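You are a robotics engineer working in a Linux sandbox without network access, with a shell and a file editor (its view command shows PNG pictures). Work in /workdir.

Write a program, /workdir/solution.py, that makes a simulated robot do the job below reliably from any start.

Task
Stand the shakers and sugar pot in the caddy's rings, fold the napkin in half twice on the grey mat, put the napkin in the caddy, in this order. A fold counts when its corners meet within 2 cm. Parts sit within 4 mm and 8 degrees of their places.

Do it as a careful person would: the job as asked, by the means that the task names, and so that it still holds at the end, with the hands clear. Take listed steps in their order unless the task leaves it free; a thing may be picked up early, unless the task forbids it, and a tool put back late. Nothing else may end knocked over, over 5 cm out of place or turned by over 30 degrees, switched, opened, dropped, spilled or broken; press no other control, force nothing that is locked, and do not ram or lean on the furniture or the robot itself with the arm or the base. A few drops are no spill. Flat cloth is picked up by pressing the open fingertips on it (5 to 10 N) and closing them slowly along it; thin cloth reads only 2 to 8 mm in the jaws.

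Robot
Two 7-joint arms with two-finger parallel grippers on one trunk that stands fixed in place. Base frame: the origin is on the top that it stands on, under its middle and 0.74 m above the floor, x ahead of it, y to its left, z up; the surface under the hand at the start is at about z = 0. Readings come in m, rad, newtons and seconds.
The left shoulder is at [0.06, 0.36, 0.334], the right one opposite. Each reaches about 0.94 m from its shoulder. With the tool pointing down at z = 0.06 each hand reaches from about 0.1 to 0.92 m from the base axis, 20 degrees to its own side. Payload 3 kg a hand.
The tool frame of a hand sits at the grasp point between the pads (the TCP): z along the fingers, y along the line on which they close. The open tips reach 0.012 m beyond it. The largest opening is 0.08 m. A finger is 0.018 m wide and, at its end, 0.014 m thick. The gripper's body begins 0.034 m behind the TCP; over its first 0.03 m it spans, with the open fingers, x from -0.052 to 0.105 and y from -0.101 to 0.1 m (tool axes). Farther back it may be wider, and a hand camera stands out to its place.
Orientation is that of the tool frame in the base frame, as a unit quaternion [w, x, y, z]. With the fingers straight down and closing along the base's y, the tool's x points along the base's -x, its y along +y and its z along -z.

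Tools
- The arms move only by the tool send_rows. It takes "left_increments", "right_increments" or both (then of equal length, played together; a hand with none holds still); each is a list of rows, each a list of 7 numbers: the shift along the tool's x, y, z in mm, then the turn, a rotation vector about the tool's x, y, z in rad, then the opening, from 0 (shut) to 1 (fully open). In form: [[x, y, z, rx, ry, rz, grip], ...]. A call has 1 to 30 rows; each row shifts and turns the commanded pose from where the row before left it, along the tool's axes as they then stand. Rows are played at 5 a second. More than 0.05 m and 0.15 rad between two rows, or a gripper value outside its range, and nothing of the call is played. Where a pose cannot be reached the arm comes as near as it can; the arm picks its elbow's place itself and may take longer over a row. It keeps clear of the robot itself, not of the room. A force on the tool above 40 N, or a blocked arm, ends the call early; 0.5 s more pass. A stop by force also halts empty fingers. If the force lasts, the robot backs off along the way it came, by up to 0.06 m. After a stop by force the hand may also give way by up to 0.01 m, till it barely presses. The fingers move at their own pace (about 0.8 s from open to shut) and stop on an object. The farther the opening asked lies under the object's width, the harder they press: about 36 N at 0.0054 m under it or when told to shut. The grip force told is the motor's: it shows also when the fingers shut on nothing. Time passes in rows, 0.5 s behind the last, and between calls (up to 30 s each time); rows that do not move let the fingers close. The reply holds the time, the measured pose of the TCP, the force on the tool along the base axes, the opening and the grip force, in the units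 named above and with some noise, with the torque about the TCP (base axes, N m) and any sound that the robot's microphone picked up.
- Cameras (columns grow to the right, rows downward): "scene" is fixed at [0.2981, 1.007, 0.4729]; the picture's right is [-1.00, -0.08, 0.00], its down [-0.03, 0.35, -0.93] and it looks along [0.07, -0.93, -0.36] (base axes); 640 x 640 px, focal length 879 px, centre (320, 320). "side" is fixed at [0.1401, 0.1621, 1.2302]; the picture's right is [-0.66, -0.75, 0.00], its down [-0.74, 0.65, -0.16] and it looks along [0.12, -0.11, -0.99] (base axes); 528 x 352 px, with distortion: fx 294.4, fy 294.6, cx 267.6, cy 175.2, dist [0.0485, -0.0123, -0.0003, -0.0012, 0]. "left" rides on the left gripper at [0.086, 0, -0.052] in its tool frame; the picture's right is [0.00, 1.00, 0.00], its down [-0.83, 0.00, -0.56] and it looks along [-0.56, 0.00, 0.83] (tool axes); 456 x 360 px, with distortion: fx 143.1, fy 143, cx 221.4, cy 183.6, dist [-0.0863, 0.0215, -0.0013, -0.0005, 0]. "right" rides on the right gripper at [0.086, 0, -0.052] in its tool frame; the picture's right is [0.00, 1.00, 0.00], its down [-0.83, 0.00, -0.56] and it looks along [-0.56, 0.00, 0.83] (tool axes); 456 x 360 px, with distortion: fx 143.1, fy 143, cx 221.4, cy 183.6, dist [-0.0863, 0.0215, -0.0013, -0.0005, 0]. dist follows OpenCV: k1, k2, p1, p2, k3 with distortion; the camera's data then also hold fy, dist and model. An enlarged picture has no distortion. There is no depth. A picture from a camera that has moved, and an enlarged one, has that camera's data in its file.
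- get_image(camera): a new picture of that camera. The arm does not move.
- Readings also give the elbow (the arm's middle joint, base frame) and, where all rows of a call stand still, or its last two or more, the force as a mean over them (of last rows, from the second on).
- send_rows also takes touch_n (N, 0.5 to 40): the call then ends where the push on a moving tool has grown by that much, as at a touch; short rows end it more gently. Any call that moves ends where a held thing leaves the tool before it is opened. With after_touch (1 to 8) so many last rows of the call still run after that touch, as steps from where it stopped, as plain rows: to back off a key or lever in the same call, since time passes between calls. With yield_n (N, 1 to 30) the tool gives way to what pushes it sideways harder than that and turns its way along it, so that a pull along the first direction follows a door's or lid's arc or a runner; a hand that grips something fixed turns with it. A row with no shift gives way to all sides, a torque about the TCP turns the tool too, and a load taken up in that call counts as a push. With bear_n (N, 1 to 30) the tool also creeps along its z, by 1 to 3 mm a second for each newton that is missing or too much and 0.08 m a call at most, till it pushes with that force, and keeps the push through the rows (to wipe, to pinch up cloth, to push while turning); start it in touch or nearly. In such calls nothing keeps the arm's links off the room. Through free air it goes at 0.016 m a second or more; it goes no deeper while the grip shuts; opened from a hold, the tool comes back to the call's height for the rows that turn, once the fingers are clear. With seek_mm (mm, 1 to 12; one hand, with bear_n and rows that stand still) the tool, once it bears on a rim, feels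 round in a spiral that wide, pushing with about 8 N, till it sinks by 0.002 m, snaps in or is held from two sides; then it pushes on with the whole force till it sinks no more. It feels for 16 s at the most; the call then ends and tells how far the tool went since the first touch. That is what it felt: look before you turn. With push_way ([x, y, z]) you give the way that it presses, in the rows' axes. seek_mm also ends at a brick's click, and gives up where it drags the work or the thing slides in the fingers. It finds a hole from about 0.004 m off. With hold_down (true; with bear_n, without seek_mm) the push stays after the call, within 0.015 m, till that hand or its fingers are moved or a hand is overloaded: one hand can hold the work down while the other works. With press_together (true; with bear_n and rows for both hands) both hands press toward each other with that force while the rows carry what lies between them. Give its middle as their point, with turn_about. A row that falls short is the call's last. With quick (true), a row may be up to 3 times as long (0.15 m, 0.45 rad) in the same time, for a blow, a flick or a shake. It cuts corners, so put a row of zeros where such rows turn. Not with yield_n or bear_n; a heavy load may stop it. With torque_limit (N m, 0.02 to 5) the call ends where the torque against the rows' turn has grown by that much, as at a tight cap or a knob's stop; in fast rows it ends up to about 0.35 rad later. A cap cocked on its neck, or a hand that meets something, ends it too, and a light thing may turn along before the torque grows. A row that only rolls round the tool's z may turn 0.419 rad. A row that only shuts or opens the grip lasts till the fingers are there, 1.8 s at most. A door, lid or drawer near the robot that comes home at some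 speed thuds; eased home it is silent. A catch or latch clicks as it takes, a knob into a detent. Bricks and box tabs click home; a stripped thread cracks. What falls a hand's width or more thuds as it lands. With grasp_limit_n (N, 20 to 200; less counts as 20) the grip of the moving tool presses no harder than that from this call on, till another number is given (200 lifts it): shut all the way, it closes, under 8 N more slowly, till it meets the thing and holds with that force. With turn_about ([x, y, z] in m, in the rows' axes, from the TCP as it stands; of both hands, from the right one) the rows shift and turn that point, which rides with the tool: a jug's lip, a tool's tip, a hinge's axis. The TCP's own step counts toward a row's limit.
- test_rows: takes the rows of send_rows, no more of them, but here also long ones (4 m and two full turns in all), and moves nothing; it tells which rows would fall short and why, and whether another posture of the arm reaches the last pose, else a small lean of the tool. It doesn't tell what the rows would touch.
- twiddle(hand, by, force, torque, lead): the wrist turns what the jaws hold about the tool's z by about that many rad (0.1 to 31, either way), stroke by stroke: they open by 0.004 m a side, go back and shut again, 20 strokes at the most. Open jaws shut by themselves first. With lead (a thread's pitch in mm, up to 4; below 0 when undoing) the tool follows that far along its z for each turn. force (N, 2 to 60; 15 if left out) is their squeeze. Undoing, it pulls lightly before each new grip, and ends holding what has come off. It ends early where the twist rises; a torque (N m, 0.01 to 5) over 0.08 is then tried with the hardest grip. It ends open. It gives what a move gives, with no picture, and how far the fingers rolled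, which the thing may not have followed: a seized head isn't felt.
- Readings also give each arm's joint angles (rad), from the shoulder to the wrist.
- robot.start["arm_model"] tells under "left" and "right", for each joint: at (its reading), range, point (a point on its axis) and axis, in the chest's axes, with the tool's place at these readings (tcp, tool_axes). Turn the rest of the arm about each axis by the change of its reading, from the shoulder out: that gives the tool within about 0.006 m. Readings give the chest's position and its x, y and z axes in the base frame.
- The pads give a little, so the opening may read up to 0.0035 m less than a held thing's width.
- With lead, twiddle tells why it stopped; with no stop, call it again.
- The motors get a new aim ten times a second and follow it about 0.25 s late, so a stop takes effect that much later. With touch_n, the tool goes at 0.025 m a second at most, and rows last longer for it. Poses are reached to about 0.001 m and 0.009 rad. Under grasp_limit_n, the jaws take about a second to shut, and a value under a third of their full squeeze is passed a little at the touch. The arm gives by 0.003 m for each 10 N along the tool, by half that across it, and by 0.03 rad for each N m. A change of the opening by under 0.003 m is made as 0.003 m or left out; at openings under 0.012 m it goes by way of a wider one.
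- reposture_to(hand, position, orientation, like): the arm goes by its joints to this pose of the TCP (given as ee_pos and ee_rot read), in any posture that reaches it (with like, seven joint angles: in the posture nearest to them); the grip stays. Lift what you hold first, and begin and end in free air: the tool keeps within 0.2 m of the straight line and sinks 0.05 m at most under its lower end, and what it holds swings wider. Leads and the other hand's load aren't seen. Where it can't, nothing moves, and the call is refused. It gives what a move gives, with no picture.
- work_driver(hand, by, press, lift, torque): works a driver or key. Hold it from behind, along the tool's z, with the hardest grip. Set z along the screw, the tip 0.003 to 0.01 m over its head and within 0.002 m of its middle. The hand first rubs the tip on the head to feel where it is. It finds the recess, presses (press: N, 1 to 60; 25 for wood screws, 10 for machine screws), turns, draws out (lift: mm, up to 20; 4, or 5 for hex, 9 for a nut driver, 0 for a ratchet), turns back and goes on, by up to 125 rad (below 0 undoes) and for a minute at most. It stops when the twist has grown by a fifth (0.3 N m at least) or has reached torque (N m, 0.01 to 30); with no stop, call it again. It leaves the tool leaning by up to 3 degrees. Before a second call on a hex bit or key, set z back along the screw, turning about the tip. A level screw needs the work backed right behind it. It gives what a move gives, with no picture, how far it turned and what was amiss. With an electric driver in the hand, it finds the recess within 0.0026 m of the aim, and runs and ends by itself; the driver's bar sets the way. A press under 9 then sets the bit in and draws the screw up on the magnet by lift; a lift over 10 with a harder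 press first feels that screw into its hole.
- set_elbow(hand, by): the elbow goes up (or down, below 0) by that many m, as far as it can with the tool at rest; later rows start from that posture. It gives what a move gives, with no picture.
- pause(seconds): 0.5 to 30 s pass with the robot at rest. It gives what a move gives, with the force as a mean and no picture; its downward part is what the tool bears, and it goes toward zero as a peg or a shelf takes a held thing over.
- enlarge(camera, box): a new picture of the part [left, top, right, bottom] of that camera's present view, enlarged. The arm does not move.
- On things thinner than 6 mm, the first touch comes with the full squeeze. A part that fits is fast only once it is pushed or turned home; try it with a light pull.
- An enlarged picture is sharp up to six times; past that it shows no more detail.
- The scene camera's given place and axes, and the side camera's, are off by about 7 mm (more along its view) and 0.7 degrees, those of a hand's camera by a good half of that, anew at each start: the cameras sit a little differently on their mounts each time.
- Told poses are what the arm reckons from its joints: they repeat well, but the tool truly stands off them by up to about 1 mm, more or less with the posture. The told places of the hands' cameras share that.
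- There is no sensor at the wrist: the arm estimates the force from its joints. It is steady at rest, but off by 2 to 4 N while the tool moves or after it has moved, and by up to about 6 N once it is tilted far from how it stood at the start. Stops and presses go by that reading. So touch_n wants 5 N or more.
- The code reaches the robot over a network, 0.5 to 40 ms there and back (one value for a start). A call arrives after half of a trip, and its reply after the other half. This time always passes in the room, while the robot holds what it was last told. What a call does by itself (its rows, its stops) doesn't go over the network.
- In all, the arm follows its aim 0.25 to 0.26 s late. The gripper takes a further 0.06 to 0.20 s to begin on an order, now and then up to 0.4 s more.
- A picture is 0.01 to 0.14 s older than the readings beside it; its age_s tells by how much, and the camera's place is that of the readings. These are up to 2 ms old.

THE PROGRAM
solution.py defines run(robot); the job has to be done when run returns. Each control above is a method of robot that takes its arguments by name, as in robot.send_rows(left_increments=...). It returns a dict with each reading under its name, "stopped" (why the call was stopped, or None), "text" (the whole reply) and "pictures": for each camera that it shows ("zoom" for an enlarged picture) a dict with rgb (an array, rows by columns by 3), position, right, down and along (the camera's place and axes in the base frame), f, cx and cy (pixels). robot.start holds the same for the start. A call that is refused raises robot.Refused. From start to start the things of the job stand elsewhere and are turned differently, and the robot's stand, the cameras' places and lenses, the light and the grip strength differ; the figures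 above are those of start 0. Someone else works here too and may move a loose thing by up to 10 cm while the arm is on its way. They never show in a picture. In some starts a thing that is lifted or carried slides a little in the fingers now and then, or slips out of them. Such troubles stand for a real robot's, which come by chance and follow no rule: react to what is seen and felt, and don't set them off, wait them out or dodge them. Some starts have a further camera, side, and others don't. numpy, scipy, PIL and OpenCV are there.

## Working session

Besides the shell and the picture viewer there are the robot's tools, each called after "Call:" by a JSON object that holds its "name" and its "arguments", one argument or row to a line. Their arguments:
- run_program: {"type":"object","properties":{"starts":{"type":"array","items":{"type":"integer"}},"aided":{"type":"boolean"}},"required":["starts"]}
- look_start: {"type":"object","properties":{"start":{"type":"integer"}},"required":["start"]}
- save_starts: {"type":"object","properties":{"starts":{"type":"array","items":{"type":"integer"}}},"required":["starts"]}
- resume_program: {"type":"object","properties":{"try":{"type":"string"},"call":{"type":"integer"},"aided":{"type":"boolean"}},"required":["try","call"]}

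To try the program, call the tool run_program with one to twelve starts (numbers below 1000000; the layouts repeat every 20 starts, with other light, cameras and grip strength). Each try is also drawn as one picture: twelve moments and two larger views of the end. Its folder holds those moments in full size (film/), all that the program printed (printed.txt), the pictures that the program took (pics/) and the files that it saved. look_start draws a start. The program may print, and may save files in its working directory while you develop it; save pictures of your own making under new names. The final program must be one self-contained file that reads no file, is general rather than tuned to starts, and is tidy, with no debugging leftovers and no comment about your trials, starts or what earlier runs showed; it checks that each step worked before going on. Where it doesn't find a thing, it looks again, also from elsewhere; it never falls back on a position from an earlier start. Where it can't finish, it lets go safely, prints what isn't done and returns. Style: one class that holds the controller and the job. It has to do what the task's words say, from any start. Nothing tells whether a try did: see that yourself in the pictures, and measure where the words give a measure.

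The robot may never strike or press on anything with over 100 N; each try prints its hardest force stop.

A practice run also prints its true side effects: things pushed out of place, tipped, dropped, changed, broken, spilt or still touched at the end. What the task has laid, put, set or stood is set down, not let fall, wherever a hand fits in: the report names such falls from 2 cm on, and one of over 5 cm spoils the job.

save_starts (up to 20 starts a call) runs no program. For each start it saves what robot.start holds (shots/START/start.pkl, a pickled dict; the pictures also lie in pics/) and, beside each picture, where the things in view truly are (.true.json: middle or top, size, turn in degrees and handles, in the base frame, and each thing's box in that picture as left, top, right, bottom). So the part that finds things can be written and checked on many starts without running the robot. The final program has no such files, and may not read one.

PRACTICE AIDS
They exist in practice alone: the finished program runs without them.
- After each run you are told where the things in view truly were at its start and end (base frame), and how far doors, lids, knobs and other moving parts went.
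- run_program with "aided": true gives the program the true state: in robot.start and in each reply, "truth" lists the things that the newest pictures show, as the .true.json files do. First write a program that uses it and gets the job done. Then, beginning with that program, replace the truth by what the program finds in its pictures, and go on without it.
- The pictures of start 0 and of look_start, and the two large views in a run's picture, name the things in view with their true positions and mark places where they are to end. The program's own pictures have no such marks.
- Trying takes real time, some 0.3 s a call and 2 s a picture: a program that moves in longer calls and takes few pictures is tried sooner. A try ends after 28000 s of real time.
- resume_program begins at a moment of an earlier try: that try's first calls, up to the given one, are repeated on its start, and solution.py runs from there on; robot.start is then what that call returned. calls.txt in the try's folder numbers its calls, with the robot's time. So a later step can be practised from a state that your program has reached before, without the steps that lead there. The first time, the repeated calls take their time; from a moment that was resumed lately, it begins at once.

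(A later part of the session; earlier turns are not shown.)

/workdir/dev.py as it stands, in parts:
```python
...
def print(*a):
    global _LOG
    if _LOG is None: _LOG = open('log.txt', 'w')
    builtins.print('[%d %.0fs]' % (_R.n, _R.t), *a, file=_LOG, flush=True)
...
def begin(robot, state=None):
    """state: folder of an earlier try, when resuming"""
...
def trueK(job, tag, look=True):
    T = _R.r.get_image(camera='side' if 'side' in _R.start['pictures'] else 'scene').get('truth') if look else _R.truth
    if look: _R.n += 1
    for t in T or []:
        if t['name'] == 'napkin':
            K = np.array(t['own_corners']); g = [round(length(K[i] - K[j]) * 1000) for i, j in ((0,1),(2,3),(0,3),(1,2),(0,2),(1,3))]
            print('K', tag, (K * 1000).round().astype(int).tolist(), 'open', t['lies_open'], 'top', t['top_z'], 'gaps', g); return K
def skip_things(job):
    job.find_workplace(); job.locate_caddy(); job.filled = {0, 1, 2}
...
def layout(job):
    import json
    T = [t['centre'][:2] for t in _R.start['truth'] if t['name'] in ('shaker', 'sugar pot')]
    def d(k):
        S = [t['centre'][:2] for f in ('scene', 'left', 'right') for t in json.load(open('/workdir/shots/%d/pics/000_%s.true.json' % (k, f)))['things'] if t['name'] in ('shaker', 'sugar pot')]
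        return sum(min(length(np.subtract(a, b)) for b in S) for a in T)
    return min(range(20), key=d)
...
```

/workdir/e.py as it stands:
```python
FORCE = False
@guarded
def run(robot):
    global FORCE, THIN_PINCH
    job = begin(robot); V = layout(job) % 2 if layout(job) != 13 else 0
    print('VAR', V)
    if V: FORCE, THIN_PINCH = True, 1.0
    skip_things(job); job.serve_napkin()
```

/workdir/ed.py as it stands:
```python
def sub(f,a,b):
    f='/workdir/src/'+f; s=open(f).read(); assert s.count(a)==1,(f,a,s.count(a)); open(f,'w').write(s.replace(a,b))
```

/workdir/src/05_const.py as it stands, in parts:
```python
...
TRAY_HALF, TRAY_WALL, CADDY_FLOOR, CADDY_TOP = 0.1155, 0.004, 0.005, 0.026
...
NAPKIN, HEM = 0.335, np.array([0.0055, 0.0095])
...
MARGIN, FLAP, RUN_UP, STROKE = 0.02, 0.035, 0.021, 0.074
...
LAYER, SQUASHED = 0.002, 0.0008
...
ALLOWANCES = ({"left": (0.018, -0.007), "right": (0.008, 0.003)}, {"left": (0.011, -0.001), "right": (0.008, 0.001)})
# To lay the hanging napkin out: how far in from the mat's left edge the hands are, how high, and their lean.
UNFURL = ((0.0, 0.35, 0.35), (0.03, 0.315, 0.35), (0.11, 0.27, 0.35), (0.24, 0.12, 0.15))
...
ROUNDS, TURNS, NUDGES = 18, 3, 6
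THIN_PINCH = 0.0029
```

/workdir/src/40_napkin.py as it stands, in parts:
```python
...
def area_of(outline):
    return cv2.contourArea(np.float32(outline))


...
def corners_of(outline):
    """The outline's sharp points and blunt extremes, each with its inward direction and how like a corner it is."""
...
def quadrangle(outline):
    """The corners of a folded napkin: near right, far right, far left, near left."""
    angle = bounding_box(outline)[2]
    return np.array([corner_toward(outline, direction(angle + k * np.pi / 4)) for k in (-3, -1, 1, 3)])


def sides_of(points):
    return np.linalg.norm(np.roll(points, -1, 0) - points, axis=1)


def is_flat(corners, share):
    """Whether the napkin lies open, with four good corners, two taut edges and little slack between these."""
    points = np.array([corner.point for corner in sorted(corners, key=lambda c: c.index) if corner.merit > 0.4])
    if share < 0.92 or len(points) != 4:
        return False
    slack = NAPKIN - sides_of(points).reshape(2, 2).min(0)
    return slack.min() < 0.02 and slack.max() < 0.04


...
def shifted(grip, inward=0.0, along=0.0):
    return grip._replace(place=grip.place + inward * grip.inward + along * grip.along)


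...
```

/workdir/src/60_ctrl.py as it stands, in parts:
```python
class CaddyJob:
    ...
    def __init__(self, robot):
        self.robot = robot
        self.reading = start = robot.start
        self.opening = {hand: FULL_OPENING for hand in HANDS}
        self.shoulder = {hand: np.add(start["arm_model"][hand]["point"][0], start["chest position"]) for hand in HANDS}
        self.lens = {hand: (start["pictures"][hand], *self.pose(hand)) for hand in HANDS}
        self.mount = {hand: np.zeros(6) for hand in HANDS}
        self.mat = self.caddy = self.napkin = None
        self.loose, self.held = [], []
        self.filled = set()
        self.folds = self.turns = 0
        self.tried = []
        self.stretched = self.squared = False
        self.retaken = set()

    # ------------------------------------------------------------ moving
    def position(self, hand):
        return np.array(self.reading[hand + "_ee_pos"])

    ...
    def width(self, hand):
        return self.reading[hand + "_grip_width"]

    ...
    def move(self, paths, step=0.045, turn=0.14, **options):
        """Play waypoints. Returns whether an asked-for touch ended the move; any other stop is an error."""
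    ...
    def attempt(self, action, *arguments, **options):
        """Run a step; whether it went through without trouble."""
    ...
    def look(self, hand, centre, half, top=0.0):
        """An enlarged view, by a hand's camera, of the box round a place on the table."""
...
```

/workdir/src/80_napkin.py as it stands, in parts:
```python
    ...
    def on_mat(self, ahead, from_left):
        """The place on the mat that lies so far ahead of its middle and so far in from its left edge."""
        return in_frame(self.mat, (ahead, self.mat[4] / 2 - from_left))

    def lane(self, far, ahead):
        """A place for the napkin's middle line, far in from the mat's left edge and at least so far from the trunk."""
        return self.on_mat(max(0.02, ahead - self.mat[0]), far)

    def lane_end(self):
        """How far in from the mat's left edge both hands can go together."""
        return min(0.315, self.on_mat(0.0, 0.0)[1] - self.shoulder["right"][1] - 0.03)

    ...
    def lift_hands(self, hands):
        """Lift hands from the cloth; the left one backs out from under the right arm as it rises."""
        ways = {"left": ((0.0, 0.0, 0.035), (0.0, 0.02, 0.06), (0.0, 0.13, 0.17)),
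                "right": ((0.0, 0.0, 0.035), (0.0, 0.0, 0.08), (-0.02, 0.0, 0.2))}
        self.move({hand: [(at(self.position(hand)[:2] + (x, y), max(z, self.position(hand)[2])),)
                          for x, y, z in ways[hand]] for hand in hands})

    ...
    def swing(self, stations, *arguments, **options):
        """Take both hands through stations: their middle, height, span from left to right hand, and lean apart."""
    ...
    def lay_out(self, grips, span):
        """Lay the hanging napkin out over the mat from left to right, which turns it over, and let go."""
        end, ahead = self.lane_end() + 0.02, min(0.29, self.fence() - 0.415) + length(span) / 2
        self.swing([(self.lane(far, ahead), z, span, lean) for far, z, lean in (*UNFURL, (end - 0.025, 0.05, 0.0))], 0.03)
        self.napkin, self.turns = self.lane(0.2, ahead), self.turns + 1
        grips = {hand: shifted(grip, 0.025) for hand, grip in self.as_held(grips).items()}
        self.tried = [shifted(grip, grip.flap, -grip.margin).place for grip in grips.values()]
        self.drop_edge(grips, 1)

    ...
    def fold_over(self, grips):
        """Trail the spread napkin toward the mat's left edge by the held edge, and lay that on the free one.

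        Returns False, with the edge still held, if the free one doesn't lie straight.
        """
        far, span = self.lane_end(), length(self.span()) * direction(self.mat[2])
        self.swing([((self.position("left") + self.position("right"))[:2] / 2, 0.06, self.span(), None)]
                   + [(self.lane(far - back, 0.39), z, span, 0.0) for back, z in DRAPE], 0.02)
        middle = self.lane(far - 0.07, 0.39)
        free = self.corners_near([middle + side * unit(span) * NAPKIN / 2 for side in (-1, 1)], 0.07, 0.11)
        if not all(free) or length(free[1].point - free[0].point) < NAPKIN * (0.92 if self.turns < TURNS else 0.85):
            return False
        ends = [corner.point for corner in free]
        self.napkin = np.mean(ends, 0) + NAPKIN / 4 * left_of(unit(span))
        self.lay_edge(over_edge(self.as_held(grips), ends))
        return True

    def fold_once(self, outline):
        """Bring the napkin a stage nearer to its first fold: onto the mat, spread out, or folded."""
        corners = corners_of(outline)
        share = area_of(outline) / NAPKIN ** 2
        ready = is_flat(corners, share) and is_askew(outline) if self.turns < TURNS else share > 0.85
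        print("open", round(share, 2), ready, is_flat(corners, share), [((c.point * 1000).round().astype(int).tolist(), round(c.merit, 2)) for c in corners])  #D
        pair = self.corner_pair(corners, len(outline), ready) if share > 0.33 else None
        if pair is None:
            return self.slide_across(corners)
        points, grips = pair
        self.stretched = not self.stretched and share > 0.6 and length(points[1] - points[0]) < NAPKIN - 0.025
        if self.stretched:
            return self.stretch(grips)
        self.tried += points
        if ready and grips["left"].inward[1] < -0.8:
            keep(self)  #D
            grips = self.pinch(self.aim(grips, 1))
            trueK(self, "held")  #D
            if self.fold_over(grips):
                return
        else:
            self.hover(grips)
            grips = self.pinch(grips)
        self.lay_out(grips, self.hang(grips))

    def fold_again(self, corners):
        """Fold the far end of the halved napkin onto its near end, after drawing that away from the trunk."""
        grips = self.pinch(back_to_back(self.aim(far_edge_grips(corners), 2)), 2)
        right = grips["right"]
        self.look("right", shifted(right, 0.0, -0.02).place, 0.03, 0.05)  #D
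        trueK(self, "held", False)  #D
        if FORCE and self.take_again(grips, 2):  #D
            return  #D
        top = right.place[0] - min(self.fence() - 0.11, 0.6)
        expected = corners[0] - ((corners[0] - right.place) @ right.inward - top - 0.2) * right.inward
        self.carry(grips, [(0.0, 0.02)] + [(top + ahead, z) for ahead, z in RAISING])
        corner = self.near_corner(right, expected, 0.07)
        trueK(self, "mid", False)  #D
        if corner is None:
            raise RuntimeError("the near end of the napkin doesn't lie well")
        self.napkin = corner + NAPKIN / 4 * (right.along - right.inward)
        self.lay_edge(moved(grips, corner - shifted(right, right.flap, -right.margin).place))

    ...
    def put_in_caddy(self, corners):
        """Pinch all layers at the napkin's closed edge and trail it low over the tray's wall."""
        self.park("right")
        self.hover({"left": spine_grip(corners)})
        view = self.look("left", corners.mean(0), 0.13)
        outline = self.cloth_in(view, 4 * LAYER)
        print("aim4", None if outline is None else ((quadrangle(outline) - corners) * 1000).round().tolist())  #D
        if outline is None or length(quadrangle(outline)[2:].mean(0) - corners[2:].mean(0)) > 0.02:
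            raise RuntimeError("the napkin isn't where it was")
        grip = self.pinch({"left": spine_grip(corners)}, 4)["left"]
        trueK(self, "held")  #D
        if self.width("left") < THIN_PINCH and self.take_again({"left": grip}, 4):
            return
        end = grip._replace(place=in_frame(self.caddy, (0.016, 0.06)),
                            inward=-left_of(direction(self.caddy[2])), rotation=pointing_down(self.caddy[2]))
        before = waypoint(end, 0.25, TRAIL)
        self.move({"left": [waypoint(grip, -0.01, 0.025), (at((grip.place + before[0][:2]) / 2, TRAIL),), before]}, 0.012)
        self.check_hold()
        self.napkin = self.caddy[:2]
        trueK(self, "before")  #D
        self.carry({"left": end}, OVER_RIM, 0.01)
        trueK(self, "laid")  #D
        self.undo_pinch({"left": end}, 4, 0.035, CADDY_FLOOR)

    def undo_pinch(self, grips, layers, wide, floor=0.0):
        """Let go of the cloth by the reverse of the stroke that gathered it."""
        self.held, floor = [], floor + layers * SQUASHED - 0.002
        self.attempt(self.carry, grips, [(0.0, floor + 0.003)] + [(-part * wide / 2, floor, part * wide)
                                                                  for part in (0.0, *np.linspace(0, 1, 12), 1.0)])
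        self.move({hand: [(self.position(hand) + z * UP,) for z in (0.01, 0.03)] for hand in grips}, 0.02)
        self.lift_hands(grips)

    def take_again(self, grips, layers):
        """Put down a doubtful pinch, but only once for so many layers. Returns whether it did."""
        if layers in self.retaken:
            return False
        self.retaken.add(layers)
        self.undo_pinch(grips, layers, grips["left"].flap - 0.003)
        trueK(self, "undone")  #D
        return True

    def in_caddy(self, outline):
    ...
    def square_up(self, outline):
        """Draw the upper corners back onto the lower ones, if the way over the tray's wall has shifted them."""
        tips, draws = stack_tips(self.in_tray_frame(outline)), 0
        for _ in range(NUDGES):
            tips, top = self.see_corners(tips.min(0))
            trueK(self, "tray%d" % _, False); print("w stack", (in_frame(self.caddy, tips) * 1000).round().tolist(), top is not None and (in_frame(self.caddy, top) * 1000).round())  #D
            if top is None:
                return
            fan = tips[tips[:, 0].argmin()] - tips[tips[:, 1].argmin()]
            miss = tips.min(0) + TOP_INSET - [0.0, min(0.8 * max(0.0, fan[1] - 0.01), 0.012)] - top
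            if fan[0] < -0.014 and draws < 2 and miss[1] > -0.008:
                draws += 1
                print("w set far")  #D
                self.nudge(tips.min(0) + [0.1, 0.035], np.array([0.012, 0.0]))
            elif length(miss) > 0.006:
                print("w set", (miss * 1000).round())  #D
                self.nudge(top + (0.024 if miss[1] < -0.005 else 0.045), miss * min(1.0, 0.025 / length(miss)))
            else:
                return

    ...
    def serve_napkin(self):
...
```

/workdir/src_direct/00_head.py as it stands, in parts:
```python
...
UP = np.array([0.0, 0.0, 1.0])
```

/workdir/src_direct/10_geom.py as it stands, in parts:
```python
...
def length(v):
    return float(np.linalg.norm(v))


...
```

```bash
cd /workdir && cp -r src src_153 && python3 - <<'EOF'
from ed import sub
sub('05_const.py', "THIN_PINCH = 0.0029\n", "")
sub('60_ctrl.py', "        self.retaken = set()\n", "")
sub('80_napkin.py', '''        self.look("right", shifted(right, 0.0, -0.02).place, 0.03, 0.05)  #D
        trueK(self, "held", False)  #D
        if FORCE and self.take_again(grips, 2):  #D
            return  #D
''', '''        trueK(self, "held")  #D
''')
sub('80_napkin.py', '''        if self.width("left") < THIN_PINCH and self.take_again({"left": grip}, 4):
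            return
''', '')
sub('80_napkin.py', '''        self.undo_pinch({"left": end}, 4, 0.035, CADDY_FLOOR)

    def undo_pinch(self, grips, layers, wide, floor=0.0):
        """Let go of the cloth by the reverse of the stroke that gathered it."""
        self.held, floor = [], floor + layers * SQUASHED - 0.002
        self.attempt(self.carry, grips, [(0.0, floor + 0.003)] + [(-part * wide / 2, floor, part * wide)
                                                                  for part in (0.0, *np.linspace(0, 1, 12), 1.0)])
        self.move({hand: [(self.position(hand) + z * UP,) for z in (0.01, 0.03)] for hand in grips}, 0.02)
        self.lift_hands(grips)

    def take_again(self, grips, layers):
        """Put down a doubtful pinch, but only once for so many layers. Returns whether it did."""
        if layers in self.retaken:
            return False
        self.retaken.add(layers)
        self.undo_pinch(grips, layers, grips["left"].flap - 0.003)
        trueK(self, "undone")  #D
        return True
''', '''        self.undo_pinch(end)

    def undo_pinch(self, grip):
        """Let go of the napkin in the tray by the reverse of the stroke that gathered it."""
        self.held, floor = [], CADDY_FLOOR + 4 * SQUASHED - 0.002
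        stroke = [(-gap / 2, floor, gap) for gap in (0.0, *np.linspace(0, FLAP, 12), FLAP)]
        self.attempt(self.carry, {"left": grip}, [(0.0, floor + 0.003)] + stroke)
        self.move({"left": [(self.position("left") + z * UP,) for z in (0.01, 0.03)]}, 0.02)
        self.lift_hands(["left"])
''')
EOF
cat s49.py; echo; cat s56.py; echo; cat s44.py; echo; cat sp.py
```

```text
# s49.py runs: mat and first tray state; spread with and without D
import sys,numpy as np
from s36 import load
f=lambda v:'%3d,%3d'%tuple(np.round(v[:2]))
sp=lambda K,n=3:np.linalg.norm((K[:,None]-K)[...,:n],axis=2).max()
st=lambda K:'(%s)(%s)(%s,%2d)'%(f(K[1]-K[0]),f(K[2]-K[0]),f(K[3]-K[0]),K[3,2]-K[0,2])+' %2d %2d abc %2d'%(sp(K),sp(K,2),sp(K[:3]))
P=[]
for run in [a for a in sys.argv[1:] if a[0]!='-']:
    for d,V,K1,K2,K3,E,L in load([run]):
        tags=[t for t,_ in E]
        if 'before' not in tags: continue
        b=tags.index('before'); K=[K for t,K in E[b:] if t in('seen2','tray0','x')]
        if not K: continue
        if '-q' not in sys.argv: print(d[14:].replace('start',''),V,'mat',st(K2),'| tray',st(K[0]))
        P.append([sp(K2),sp(K2,2),sp(K2[:3]),sp(K[0]),sp(K[0],2),sp(K[0][:3])])
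P=np.array(P); print(len(P),(P<=20).mean(0).round(2),'both',((P[:,0]<=20)&(P[:,3]<=20)).mean().round(2),((P[:,1]<=20)&(P[:,4]<=20)).mean().round(2))

# s56.py runs: the corner stack from the second fold on
import sys,glob,re,ast,numpy as np
from scipy.spatial.distance import pdist
for d in sorted(sum([glob.glob(f'/workdir/runs/{a}_*') for a in sys.argv[1:]],[])):
    L=open(d+'/log.txt').read().split('\n'); print(d[14:],*[l.split('] ')[1] for l in L if '] VAR' in l]); on=False; last=None
    for l in L:
        m=re.search(r'K (\w+) (\[\[.*\]\])',l)
        if 'Trouble' in l: print('    ',l[:90])
        if m and m.group(1)=='smoothed': on=True
        if not on: continue
        if m and re.match('folded|undone|tray|nudged|seen2',m.group(1)):
            K=np.array(ast.literal_eval(m.group(2)))
            if last is None or np.abs(K-last).max()>1: print('   %-8s A(%d,%d,%d)'%(m.group(1),*K[0]),''.join('%s(%3d,%3d,%2d) '%(n,*(k-K[0])[:2],k[2]) for n,k in zip('BCD',K[1:])),'%d'%pdist(K).max(),end='\n')
            last=K
        elif re.search('w (tuck|set|stack)',l): print('      ',re.sub(r'\s+',' ',l.split('] w ')[1])[:90])

# s44.py runs: fold 1, mat and tray states relative to A
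import sys,numpy as np,re
from s36 import load
f=lambda v:'%3d,%3d'%tuple(np.round(v[:2]))
sp=lambda K,n=3:np.linalg.norm((K[:,None]-K)[...,:n],axis=2).max()
st=lambda K:'(%s)(%s)(%s,%2d)'%(f(K[1]-K[0]),f(K[2]-K[0]),f(K[3]-K[0]),K[3,2]-K[0,2])+' %2d %2d'%(sp(K),sp(K,2)) if K is not None else 'none'
G={}
for d,V,K1,K2,K3,E,L in sorted(load([a for a in sys.argv[1:] if a[0]!='-']),key=lambda r:r[1]):
    w=[l for l in L if 'w pinch' in l]; w=[round(float(x)*1000,1) for l in w[-2:] for x in re.findall(r'0\.\d+',l.split('w pinch')[1])]
    if '-q' not in sys.argv: print(d[14:].replace('start',''),V,'f1 (%s)(%s)'%(f(K1[1]-K1[0]),f(K1[2]-K1[3])),'mat',st(K2),'tray',st(K3),w,'n%d'%sum('] open' in l for l in L),'T'*sum('Trouble' in l for l in L))
    G.setdefault(V,[]).append((K2-K2[0],None if K3 is None else K3-K3[0]))
for V,g in G.items():
    for i,n in enumerate(('mat','tray')):
        S=[x[i] for x in g if x[i] is not None]; M=np.array([K for K in S if np.abs(K).max()<45])
        print(V,n,len(g),st(M.mean(0)),'sd',M.std(0)[1:,:2].round().astype(int).tolist(),'pass',sum(sp(K)<=20 for K in S),sum(sp(K,2)<=20 for K in S))

# sp.py < lines "start x y z x y z ..." in mm (K0..K3)
import sys,numpy as np
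n=ok=okp=0
for l in sys.stdin:
    v=l.split()
    if not v: continue
    K=np.array(v[1:],float).reshape(4,3); d=K[:,None]-K
    s3,s2=np.linalg.norm(d,axis=2).max(),np.linalg.norm(d[...,:2],axis=2).max()
    adj=max(np.linalg.norm(K[i]-K[(i+1)%4]) for i in range(4))
    print(v[0],'3D %.1f  xy %.1f  adjacent %.1f'%(s3,s2,adj),' B,C,D-A',*[(K[j]-K[1]).astype(int).tolist() for j in (0,3,2)]); n+=1; ok+=s3<=20; okp+=s2<=20
print(ok,okp,'of',n)
```

```bash
cd /workdir && ls runs | tail -14; for d in runs/153_*; do echo $d; grep -c . $d/log.txt; done; grep -E "open|Trouble|K seen|w free|shape" runs/153_start313/log.txt | cut -c1-260 | head -70
```

```text
152_start160
152_start161
153_start162
153_start163
153_start164
153_start165
153_start166
153_start167
153_start168
153_start169
153_start171
153_start173
153_start193
153_start313
runs/153_start162
95
runs/153_start163
134
runs/153_start164
95
runs/153_start165
126
runs/153_start166
95
runs/153_start167
129
runs/153_start168
99
runs/153_start169
138
runs/153_start171
138
runs/153_start173
97
runs/153_start193
124
runs/153_start313
180
[21 37s] K seen0 [[169, 137, 1], [140, -19, 1], [301, -28, 1], [303, 155, 1]] open 0.3 top 0.043 gaps [159, 183, 135, 161, 211, 238]
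[21 37s] open 0.29 False False [([141, -17], np.float64(0.64)), ([332, -21], np.float64(0.61)), ([325, 92], np.float64(0.29)), ([303, 152], np.float64(0.77)), ([118, 131], np.float64(0.51))]
[28 51s] K seen0 [[238, -167, 4], [270, -490, 1], [530, -485, 1], [511, -172, 1]] open 0.81 top 0.03 gaps [325, 314, 273, 260, 432, 399]
[28 51s] open 0.8 False False [([270, -490], np.float64(0.84)), ([567, -474], np.float64(0.96)), ([511, -174], np.float64(0.73)), ([237, -166], np.float64(0.78))]
[36 69s] K seen0 [[218, -144, 1], [270, -481, 1], [522, -448, 1], [547, -134, 1]] open 0.89 top 0.026 gaps [341, 315, 329, 254, 430, 444]
[36 69s] open 0.87 False False [([270, -480], np.float64(0.91)), ([562, -441], np.float64(0.74)), ([547, -137], np.float64(0.6)), ([219, -144], np.float64(0.79))]
[46 90s] K laid [[255, -350, 5], [266, -85, 1], [603, -77, 1], [599, -351, 5]] open 0.84 top 0.018 gaps [265, 274, 344, 337, 442, 426]
[53 111s] K seen0 [[262, -400, 15], [265, -88, 1], [602, -76, 1], [597, -389, 14]] open 0.95 top 0.015 gaps [312, 313, 335, 337, 470, 448]
[53 111s] open 0.95 False False [([597, -392], np.float64(0.81)), ([600, -78], np.float64(0.8)), ([266, -88], np.float64(0.83)), ([261, -403], 0.0)]
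[63 132s] K laid [[244, -98, 1], [256, -350, 4], [597, -350, 4], [582, -96, 1]] open 0.83 top 0.018 gaps [252, 254, 338, 341, 434, 413]
[70 153s] K seen0 [[243, -100, 1], [259, -384, 13], [591, -330, 2], [582, -97, 1]] open 0.85 top 0.017 gaps [285, 233, 339, 337, 417, 432]
[70 153s] open 0.84 False False [([260, -390], np.float64(0.86)), ([594, -360], np.float64(0.66)), ([584, -88], np.float64(0.49)), ([243, -86], np.float64(0.77))]
[80 174s] K laid [[250, -350, 3], [278, -145, 1], [615, -155, 1], [591, -356, 4]] open 0.74 top 0.019 gaps [207, 202, 341, 337, 414, 377]
[87 195s] K seen0 [[257, -395, 2], [280, -147, 1], [617, -163, 1], [578, -392, 2]] open 0.83 top 0.016 gaps [249, 232, 321, 337, 428, 386]
[87 195s] open 0.81 False False [([256, -410], np.float64(0.21)), ([591, -424], np.float64(0.81)), ([617, -150], np.float64(0.78)), ([276, -132], np.float64(0.68))]
[97 216s] K laid [[255, -178, 11], [267, -338, 2], [603, -350, 4], [580, -172, 1]] open 0.64 top 0.026 gaps [161, 180, 325, 336, 388, 354]
[104 236s] K seen0 [[251, -179, 11], [273, -385, 4], [601, -380, 6], [578, -171, 1]] open 0.76 top 0.022 gaps [207, 210, 327, 328, 404, 373]
[104 236s] open 0.76 False False [([269, -412], np.float64(0.68)), ([594, -398], np.float64(0.25)), ([599, -145], np.float64(0.62)), ([244, -153], np.float64(0.7))]
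[114 258s] K laid [[256, -350, 14], [272, -187, 1], [601, -165, 1], [577, -350, 3]] open 0.62 top 0.03 gaps [164, 187, 321, 330, 392, 346]
[121 279s] K seen0 [[262, -409, 2], [271, -186, 1], [601, -165, 1], [581, -387, 6]] open 0.76 top 0.021 gaps [223, 223, 320, 331, 418, 369]
[121 279s] open 0.76 False False [([260, -418], np.float64(0.65)), ([592, -408], np.float64(0.82)), ([598, -144], np.float64(0.49)), ([262, -158], np.float64(0.63))]
[131 300s] K laid [[242, -189, 10], [265, -350, 3], [595, -349, 3], [569, -182, 1]] open 0.62 top 0.032 gaps [163, 169, 327, 330, 388, 347]
[137 316s] K seen0 [[241, -195, 10], [282, -386, 11], [597, -397, 7], [569, -182, 1]] open 0.68 top 0.026 gaps [195, 217, 328, 315, 409, 352]
[137 316s] open 0.67 False False [([256, -384], np.float64(0.73)), ([585, -402], np.float64(0.27)), ([581, -167], np.float64(0.57)), ([234, -174], np.float64(0.6))]
[147 338s] K laid [[254, -350, 7], [275, -174, 1], [600, -149, 8], [579, -349, 5]] open 0.67 top 0.027 gaps [177, 201, 325, 326, 400, 351]
[154 358s] K seen0 [[261, -423, 14], [279, -171, 1], [602, -155, 7], [579, -421, 13]] open 0.85 top 0.019 gaps [253, 267, 318, 323, 434, 391]
[154 358s] open 0.85 False False [([266, -424], np.float64(0.5)), ([584, -420], np.float64(0.82)), ([597, -139], np.float64(0.66)), ([259, -151], np.float64(0.63))]
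[164 379s] K laid [[247, -194, 7], [279, -352, 2], [589, -351, 10], [573, -187, 1]] open 0.62 top 0.034 gaps [161, 165, 326, 310, 376, 337]
[171 399s] K seen0 [[249, -194, 7], [285, -400, 7], [591, -419, 14], [581, -187, 1]] open 0.75 top 0.02 gaps [209, 233, 332, 307, 409, 365]
[171 399s] open 0.76 False False [([264, -426], np.float64(0.77)), ([589, -433], np.float64(0.75)), ([591, -177], np.float64(0.47)), ([244, -171], np.float64(0.54))]
[181 420s] K laid [[270, -349, 11], [300, -178, 5], [596, -191, 6], [580, -350, 6]] open 0.65 top 0.028 gaps [174, 160, 310, 296, 362, 329]
[187 435s] K seen0 [[271, -406, 2], [298, -177, 5], [595, -190, 6], [568, -385, 1]] open 0.75 top 0.019 gaps [231, 197, 298, 297, 389, 341]
[187 435s] open 0.75 False False [([590, -400], np.float64(0.85)), ([610, -163], np.float64(0.68)), ([270, -159], np.float64(0.66)), ([263, -409], 0.0)]
[197 456s] K laid [[272, -191, 8], [283, -351, 12], [595, -351, 10], [585, -193, 1]] open 0.59 top 0.032 gaps [160, 159, 313, 312, 360, 341]
[204 476s] K seen0 [[275, -191, 7], [297, -394, 2], [593, -416, 7], [587, -194, 1]] open 0.67 top 0.036 gaps [204, 222, 312, 297, 390, 352]
[204 476s] open 0.67 False False [([275, -408], np.float64(0.57)), ([585, -424], np.float64(0.55)), ([612, -187], np.float64(0.45)), ([267, -167], np.float64(0.49))]
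[214 497s] K laid [[259, -352, 13], [297, -171, 13], [619, -162, 4], [580, -350, 3]] open 0.66 top 0.027 gaps [185, 192, 321, 322, 407, 335]
[221 518s] K seen0 [[268, -401, 4], [297, -165, 14], [618, -164, 5], [579, -388, 6]] open 0.75 top 0.023 gaps [238, 227, 311, 321, 423, 360]
[221 518s] open 0.76 False False [([593, -411], np.float64(0.86)), ([612, -148], np.float64(0.52)), ([275, -149], np.float64(0.48)), ([262, -403], 0.0)]
[231 538s] K laid [[253, -183, 6], [280, -348, 14], [601, -349, 5], [570, -183, 1]] open 0.62 top 0.033 gaps [167, 169, 317, 321, 386, 334]
[238 560s] K seen0 [[252, -184, 6], [290, -380, 21], [591, -357, 7], [572, -186, 1]] open 0.62 top 0.029 gaps [200, 172, 320, 302, 381, 343]
[238 560s] open 0.62 False False [([592, -370], np.float64(0.62)), ([590, -168], np.float64(0.83)), ([248, -162], np.float64(0.46)), ([262, -395], 0.0)]
[248 581s] K laid [[268, -352, 9], [296, -168, 14], [603, -189, 7], [578, -349, 11]] open 0.65 top 0.026 gaps [186, 162, 310, 308, 373, 335]
[254 596s] K seen0 [[266, -405, 6], [297, -166, 13], [604, -190, 7], [573, -387, 2]] open 0.77 top 0.02 gaps [241, 199, 308, 308, 401, 354]
[254 596s] open 0.76 False False [([256, -408], np.float64(0.28)), ([587, -410], np.float64(0.6)), ([619, -168], np.float64(0.66)), ([271, -155], np.float64(0.85))]
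[264 618s] K laid [[248, -192, 11], [283, -351, 18], [592, -349, 14], [566, -181, 2]] open 0.61 top 0.032 gaps [163, 170, 318, 309, 378, 331]
[271 638s] K seen0 [[250, -190, 12], [291, -404, 2], [589, -378, 7], [568, -182, 1]] open 0.67 top 0.028 gaps [218, 197, 318, 299, 388, 355]
[271 638s] open 0.66 False False [([269, -419], np.float64(0.79)), ([588, -385], np.float64(0.72)), ([588, -171], np.float64(0.44)), ([242, -174], np.float64(0.81))]
[281 659s] K laid [[264, -351, 19], [295, -171, 1], [607, -168, 8], [577, -347, 4]] open 0.67 top 0.024 gaps [184, 182, 313, 312, 389, 332]
[288 680s] K seen0 [[272, -408, 2], [297, -171, 1], [611, -171, 5], [579, -396, 2]] open 0.77 top 0.023 gaps [238, 227, 307, 314, 414, 361]
[288 680s] open 0.77 False False [([600, -413], np.float64(0.88)), ([624, -159], np.float64(0.69)), ([276, -160], np.float64(0.47)), ([268, -412], 0.0)]
[298 701s] K laid [[251, -177, 12], [278, -351, 1], [595, -351, 10], [565, -176, 3]] open 0.63 top 0.029 gaps [176, 178, 314, 317, 386, 336]
```

```bash
cd /workdir && grep -h "] open 0.9[0-9] False" runs/15[0-3]_*/log.txt | sed 's/np.float64//g' | cut -c1-200 | awk '{print}' | head -50; echo; grep -h "K laid" runs/153_start16[2-6]/log.txt | cut -c1-160 | head -12; for d in runs/15[0-3]_*; do echo -n "$(basename $d):$(grep -c '] open' $d/log.txt) "; done
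```

```text
[52 105s] open 0.94 False True [([283, -391], (0.88)), ([607, -395], (0.9)), ([617, -80], (0.71)), ([280, -89], (0.85))]
[53 111s] open 0.95 False False [([597, -392], (0.81)), ([600, -78], (0.8)), ([266, -88], (0.83)), ([261, -403], 0.0)]

[46 88s] K laid [[268, -348, 4], [288, -41, 1], [620, -44, 1], [609, -348, 3]] open 0.92 top 0.016 gaps [308, 304, 341, 332, 465, 444]
[66 123s] K laid [[241, -303, 11], [254, -248, 5], [571, -232, 3], [577, -269, 12]] open 0.47 top 0.021 gaps [57, 39, 338, 317, 338, 324]
[93 191s] K laid [[404, -298, 5], [408, -289, 4], [456, -294, 25], [451, -286, 20]] open 0.25 top 0.032 gaps [10, 11, 51, 53, 56, 46]
[118 246s] K laid [[493, 61, 6], [496, 75, 7], [481, 61, 7], [498, 58, 10]] open 0.24 top 0.051 gaps [14, 18, 7, 21, 12, 17]
[47 90s] K laid [[267, -348, 3], [285, -43, 1], [617, -43, 1], [610, -349, 4]] open 0.92 top 0.018 gaps [306, 306, 343, 332, 464, 446]
[67 125s] K laid [[243, -299, 13], [258, -248, 5], [572, -231, 3], [581, -270, 13]] open 0.47 top 0.02 gaps [54, 41, 339, 314, 336, 324]
[108 213s] K laid [[416, -290, 6], [420, -283, 7], [453, -278, 14], [453, -272, 9]] open 0.25 top 0.036 gaps [8, 8, 41, 34, 40, 35]
[147 295s] K laid [[514, 33, 15], [515, 42, 10], [505, 45, 15], [534, 52, 17]] open 0.23 top 0.042 gaps [10, 30, 28, 12, 15, 23]
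[46 90s] K laid [[270, -349, 6], [289, -43, 1], [620, -43, 1], [614, -345, 4]] open 0.92 top 0.018 gaps [307, 302, 344, 331, 465, 444]
[66 123s] K laid [[245, -294, 13], [251, -249, 13], [578, -249, 2], [581, -273, 12]] open 0.47 top 0.024 gaps [45, 26, 337, 327, 336, 331]
[92 184s] K laid [[419, -303, 6], [423, -299, 6], [454, -295, 20], [456, -292, 15]] open 0.25 top 0.032 gaps [6, 6, 40, 34, 39, 35]
[117 242s] K laid [[507, 48, 10], [512, 57, 8], [498, 52, 12], [512, 53, 14]] open 0.23 top 0.049 gaps [10, 14, 8, 15, 10, 7]
150_start88:28 150_start89:28 150_start90:28 150_start91:30 150_start92:28 150_start93:35 150_start94:27 150_start95:28 150_start96:26 150_start97:28 150_start98:28 150_start99:28 151_start150:1 151_start151:1 151_start152:1 151_start153:1 151_start154:1 151_start155:1 151_start156:1 151_start157:1 151_start158:1 151_start159:1 151_start160:1 151_start161:1 152_start150:36 152_start151:32 152_start152:35 152_start153:33 152_start154:30 152_start155:34 152_start156:32 152_start157:34 152_start158:36 152_start159:32 152_start160:36 152_start161:36 153_start162:28 153_start163:38 153_start164:28 153_start165:35 153_start166:28 153_start167:36 153_start168:28 153_start169:39 153_start171:39 153_start173:28 153_start193:34 153_start313:52 
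```

```bash
cd /workdir && python3 - <<'EOF'
from ed import sub
sub('40_napkin.py', '''def is_flat(corners, share):
    """Whether the napkin lies open, with four good corners, two taut edges and little slack between these."""
    points = np.array([corner.point for corner in sorted(corners, key=lambda c: c.index) if corner.merit > 0.4])
    if share < 0.92 or len(points) != 4:
        return False
    slack = NAPKIN - sides_of(points).reshape(2, 2).min(0)
    return slack.min() < 0.02 and slack.max() < 0.04
''', '''def is_flat(outline):
    """Whether the napkin lies open, with good corners, two taut edges and little slack between these."""
    slack = NAPKIN - sides_of(quadrangle(outline)).reshape(2, 2).min(0)
    return (area_of(outline) > 0.92 * NAPKIN ** 2 and slack.min() < 0.02 and slack.max() < 0.04
            and sum(corner.merit > 0.4 for corner in corners_of(outline)) >= 3)
''')
sub('80_napkin.py', 'ready = is_flat(corners, share) and', 'ready = is_flat(outline) and')
sub('80_napkin.py', 'ready, is_flat(corners, share), [', 'ready, is_flat(outline), [')
sub('80_napkin.py', '''        return min(0.315, self.on_mat(0.0, 0.0)[1] - self.shoulder["right"][1] - 0.03)''',
 '''        return min(LANE, self.on_mat(0.0, 0.0)[1] - self.shoulder["right"][1] - 0.03)''')
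sub('80_napkin.py', '''        self.swing([(self.lane(far, ahead), z, span, lean) for far, z, lean in (*UNFURL, (end - 0.025, 0.05, 0.0))], 0.03)
''', '''        early = min(LANE - self.lane_end(), 0.025)
        self.swing([(self.lane(far - early, ahead), z, span, lean) for far, z, lean in UNFURL]
                   + [(self.lane(end - 0.025, ahead), 0.05, span, 0.0)], 0.03)
''')
sub('80_napkin.py', 'self.lane(far - back, 0.39)', 'self.lane(far - back, 0.42)')
sub('80_napkin.py', 'self.lane(far - 0.07, 0.39)', 'self.lane(far - 0.07, 0.42)')
sub('80_napkin.py', 'if fan[0] < -0.014 and draws < 2', 'if fan[0] < -0.013 and length(fan) > 0.018 and draws < 2')
sub('05_const.py', '''# To lay the hanging''', '''# How far in from the mat's left edge the napkin is laid out, where the arms allow it.
LANE = 0.315
# To lay the hanging''')
open('e.py','w').write('''@guarded
def run(robot):
    global ALLOWANCES
    job = begin(robot); V = layout(job) % 2 if layout(job) != 13 else 0
    print('VAR', V)
    if V: ALLOWANCES = (ALLOWANCES[0], {"left": (0.008, -0.001), "right": (0.004, 0.001)})
    skip_things(job); job.serve_napkin()
''')
EOF
sh mk.sh
```

```text
(no output)
```

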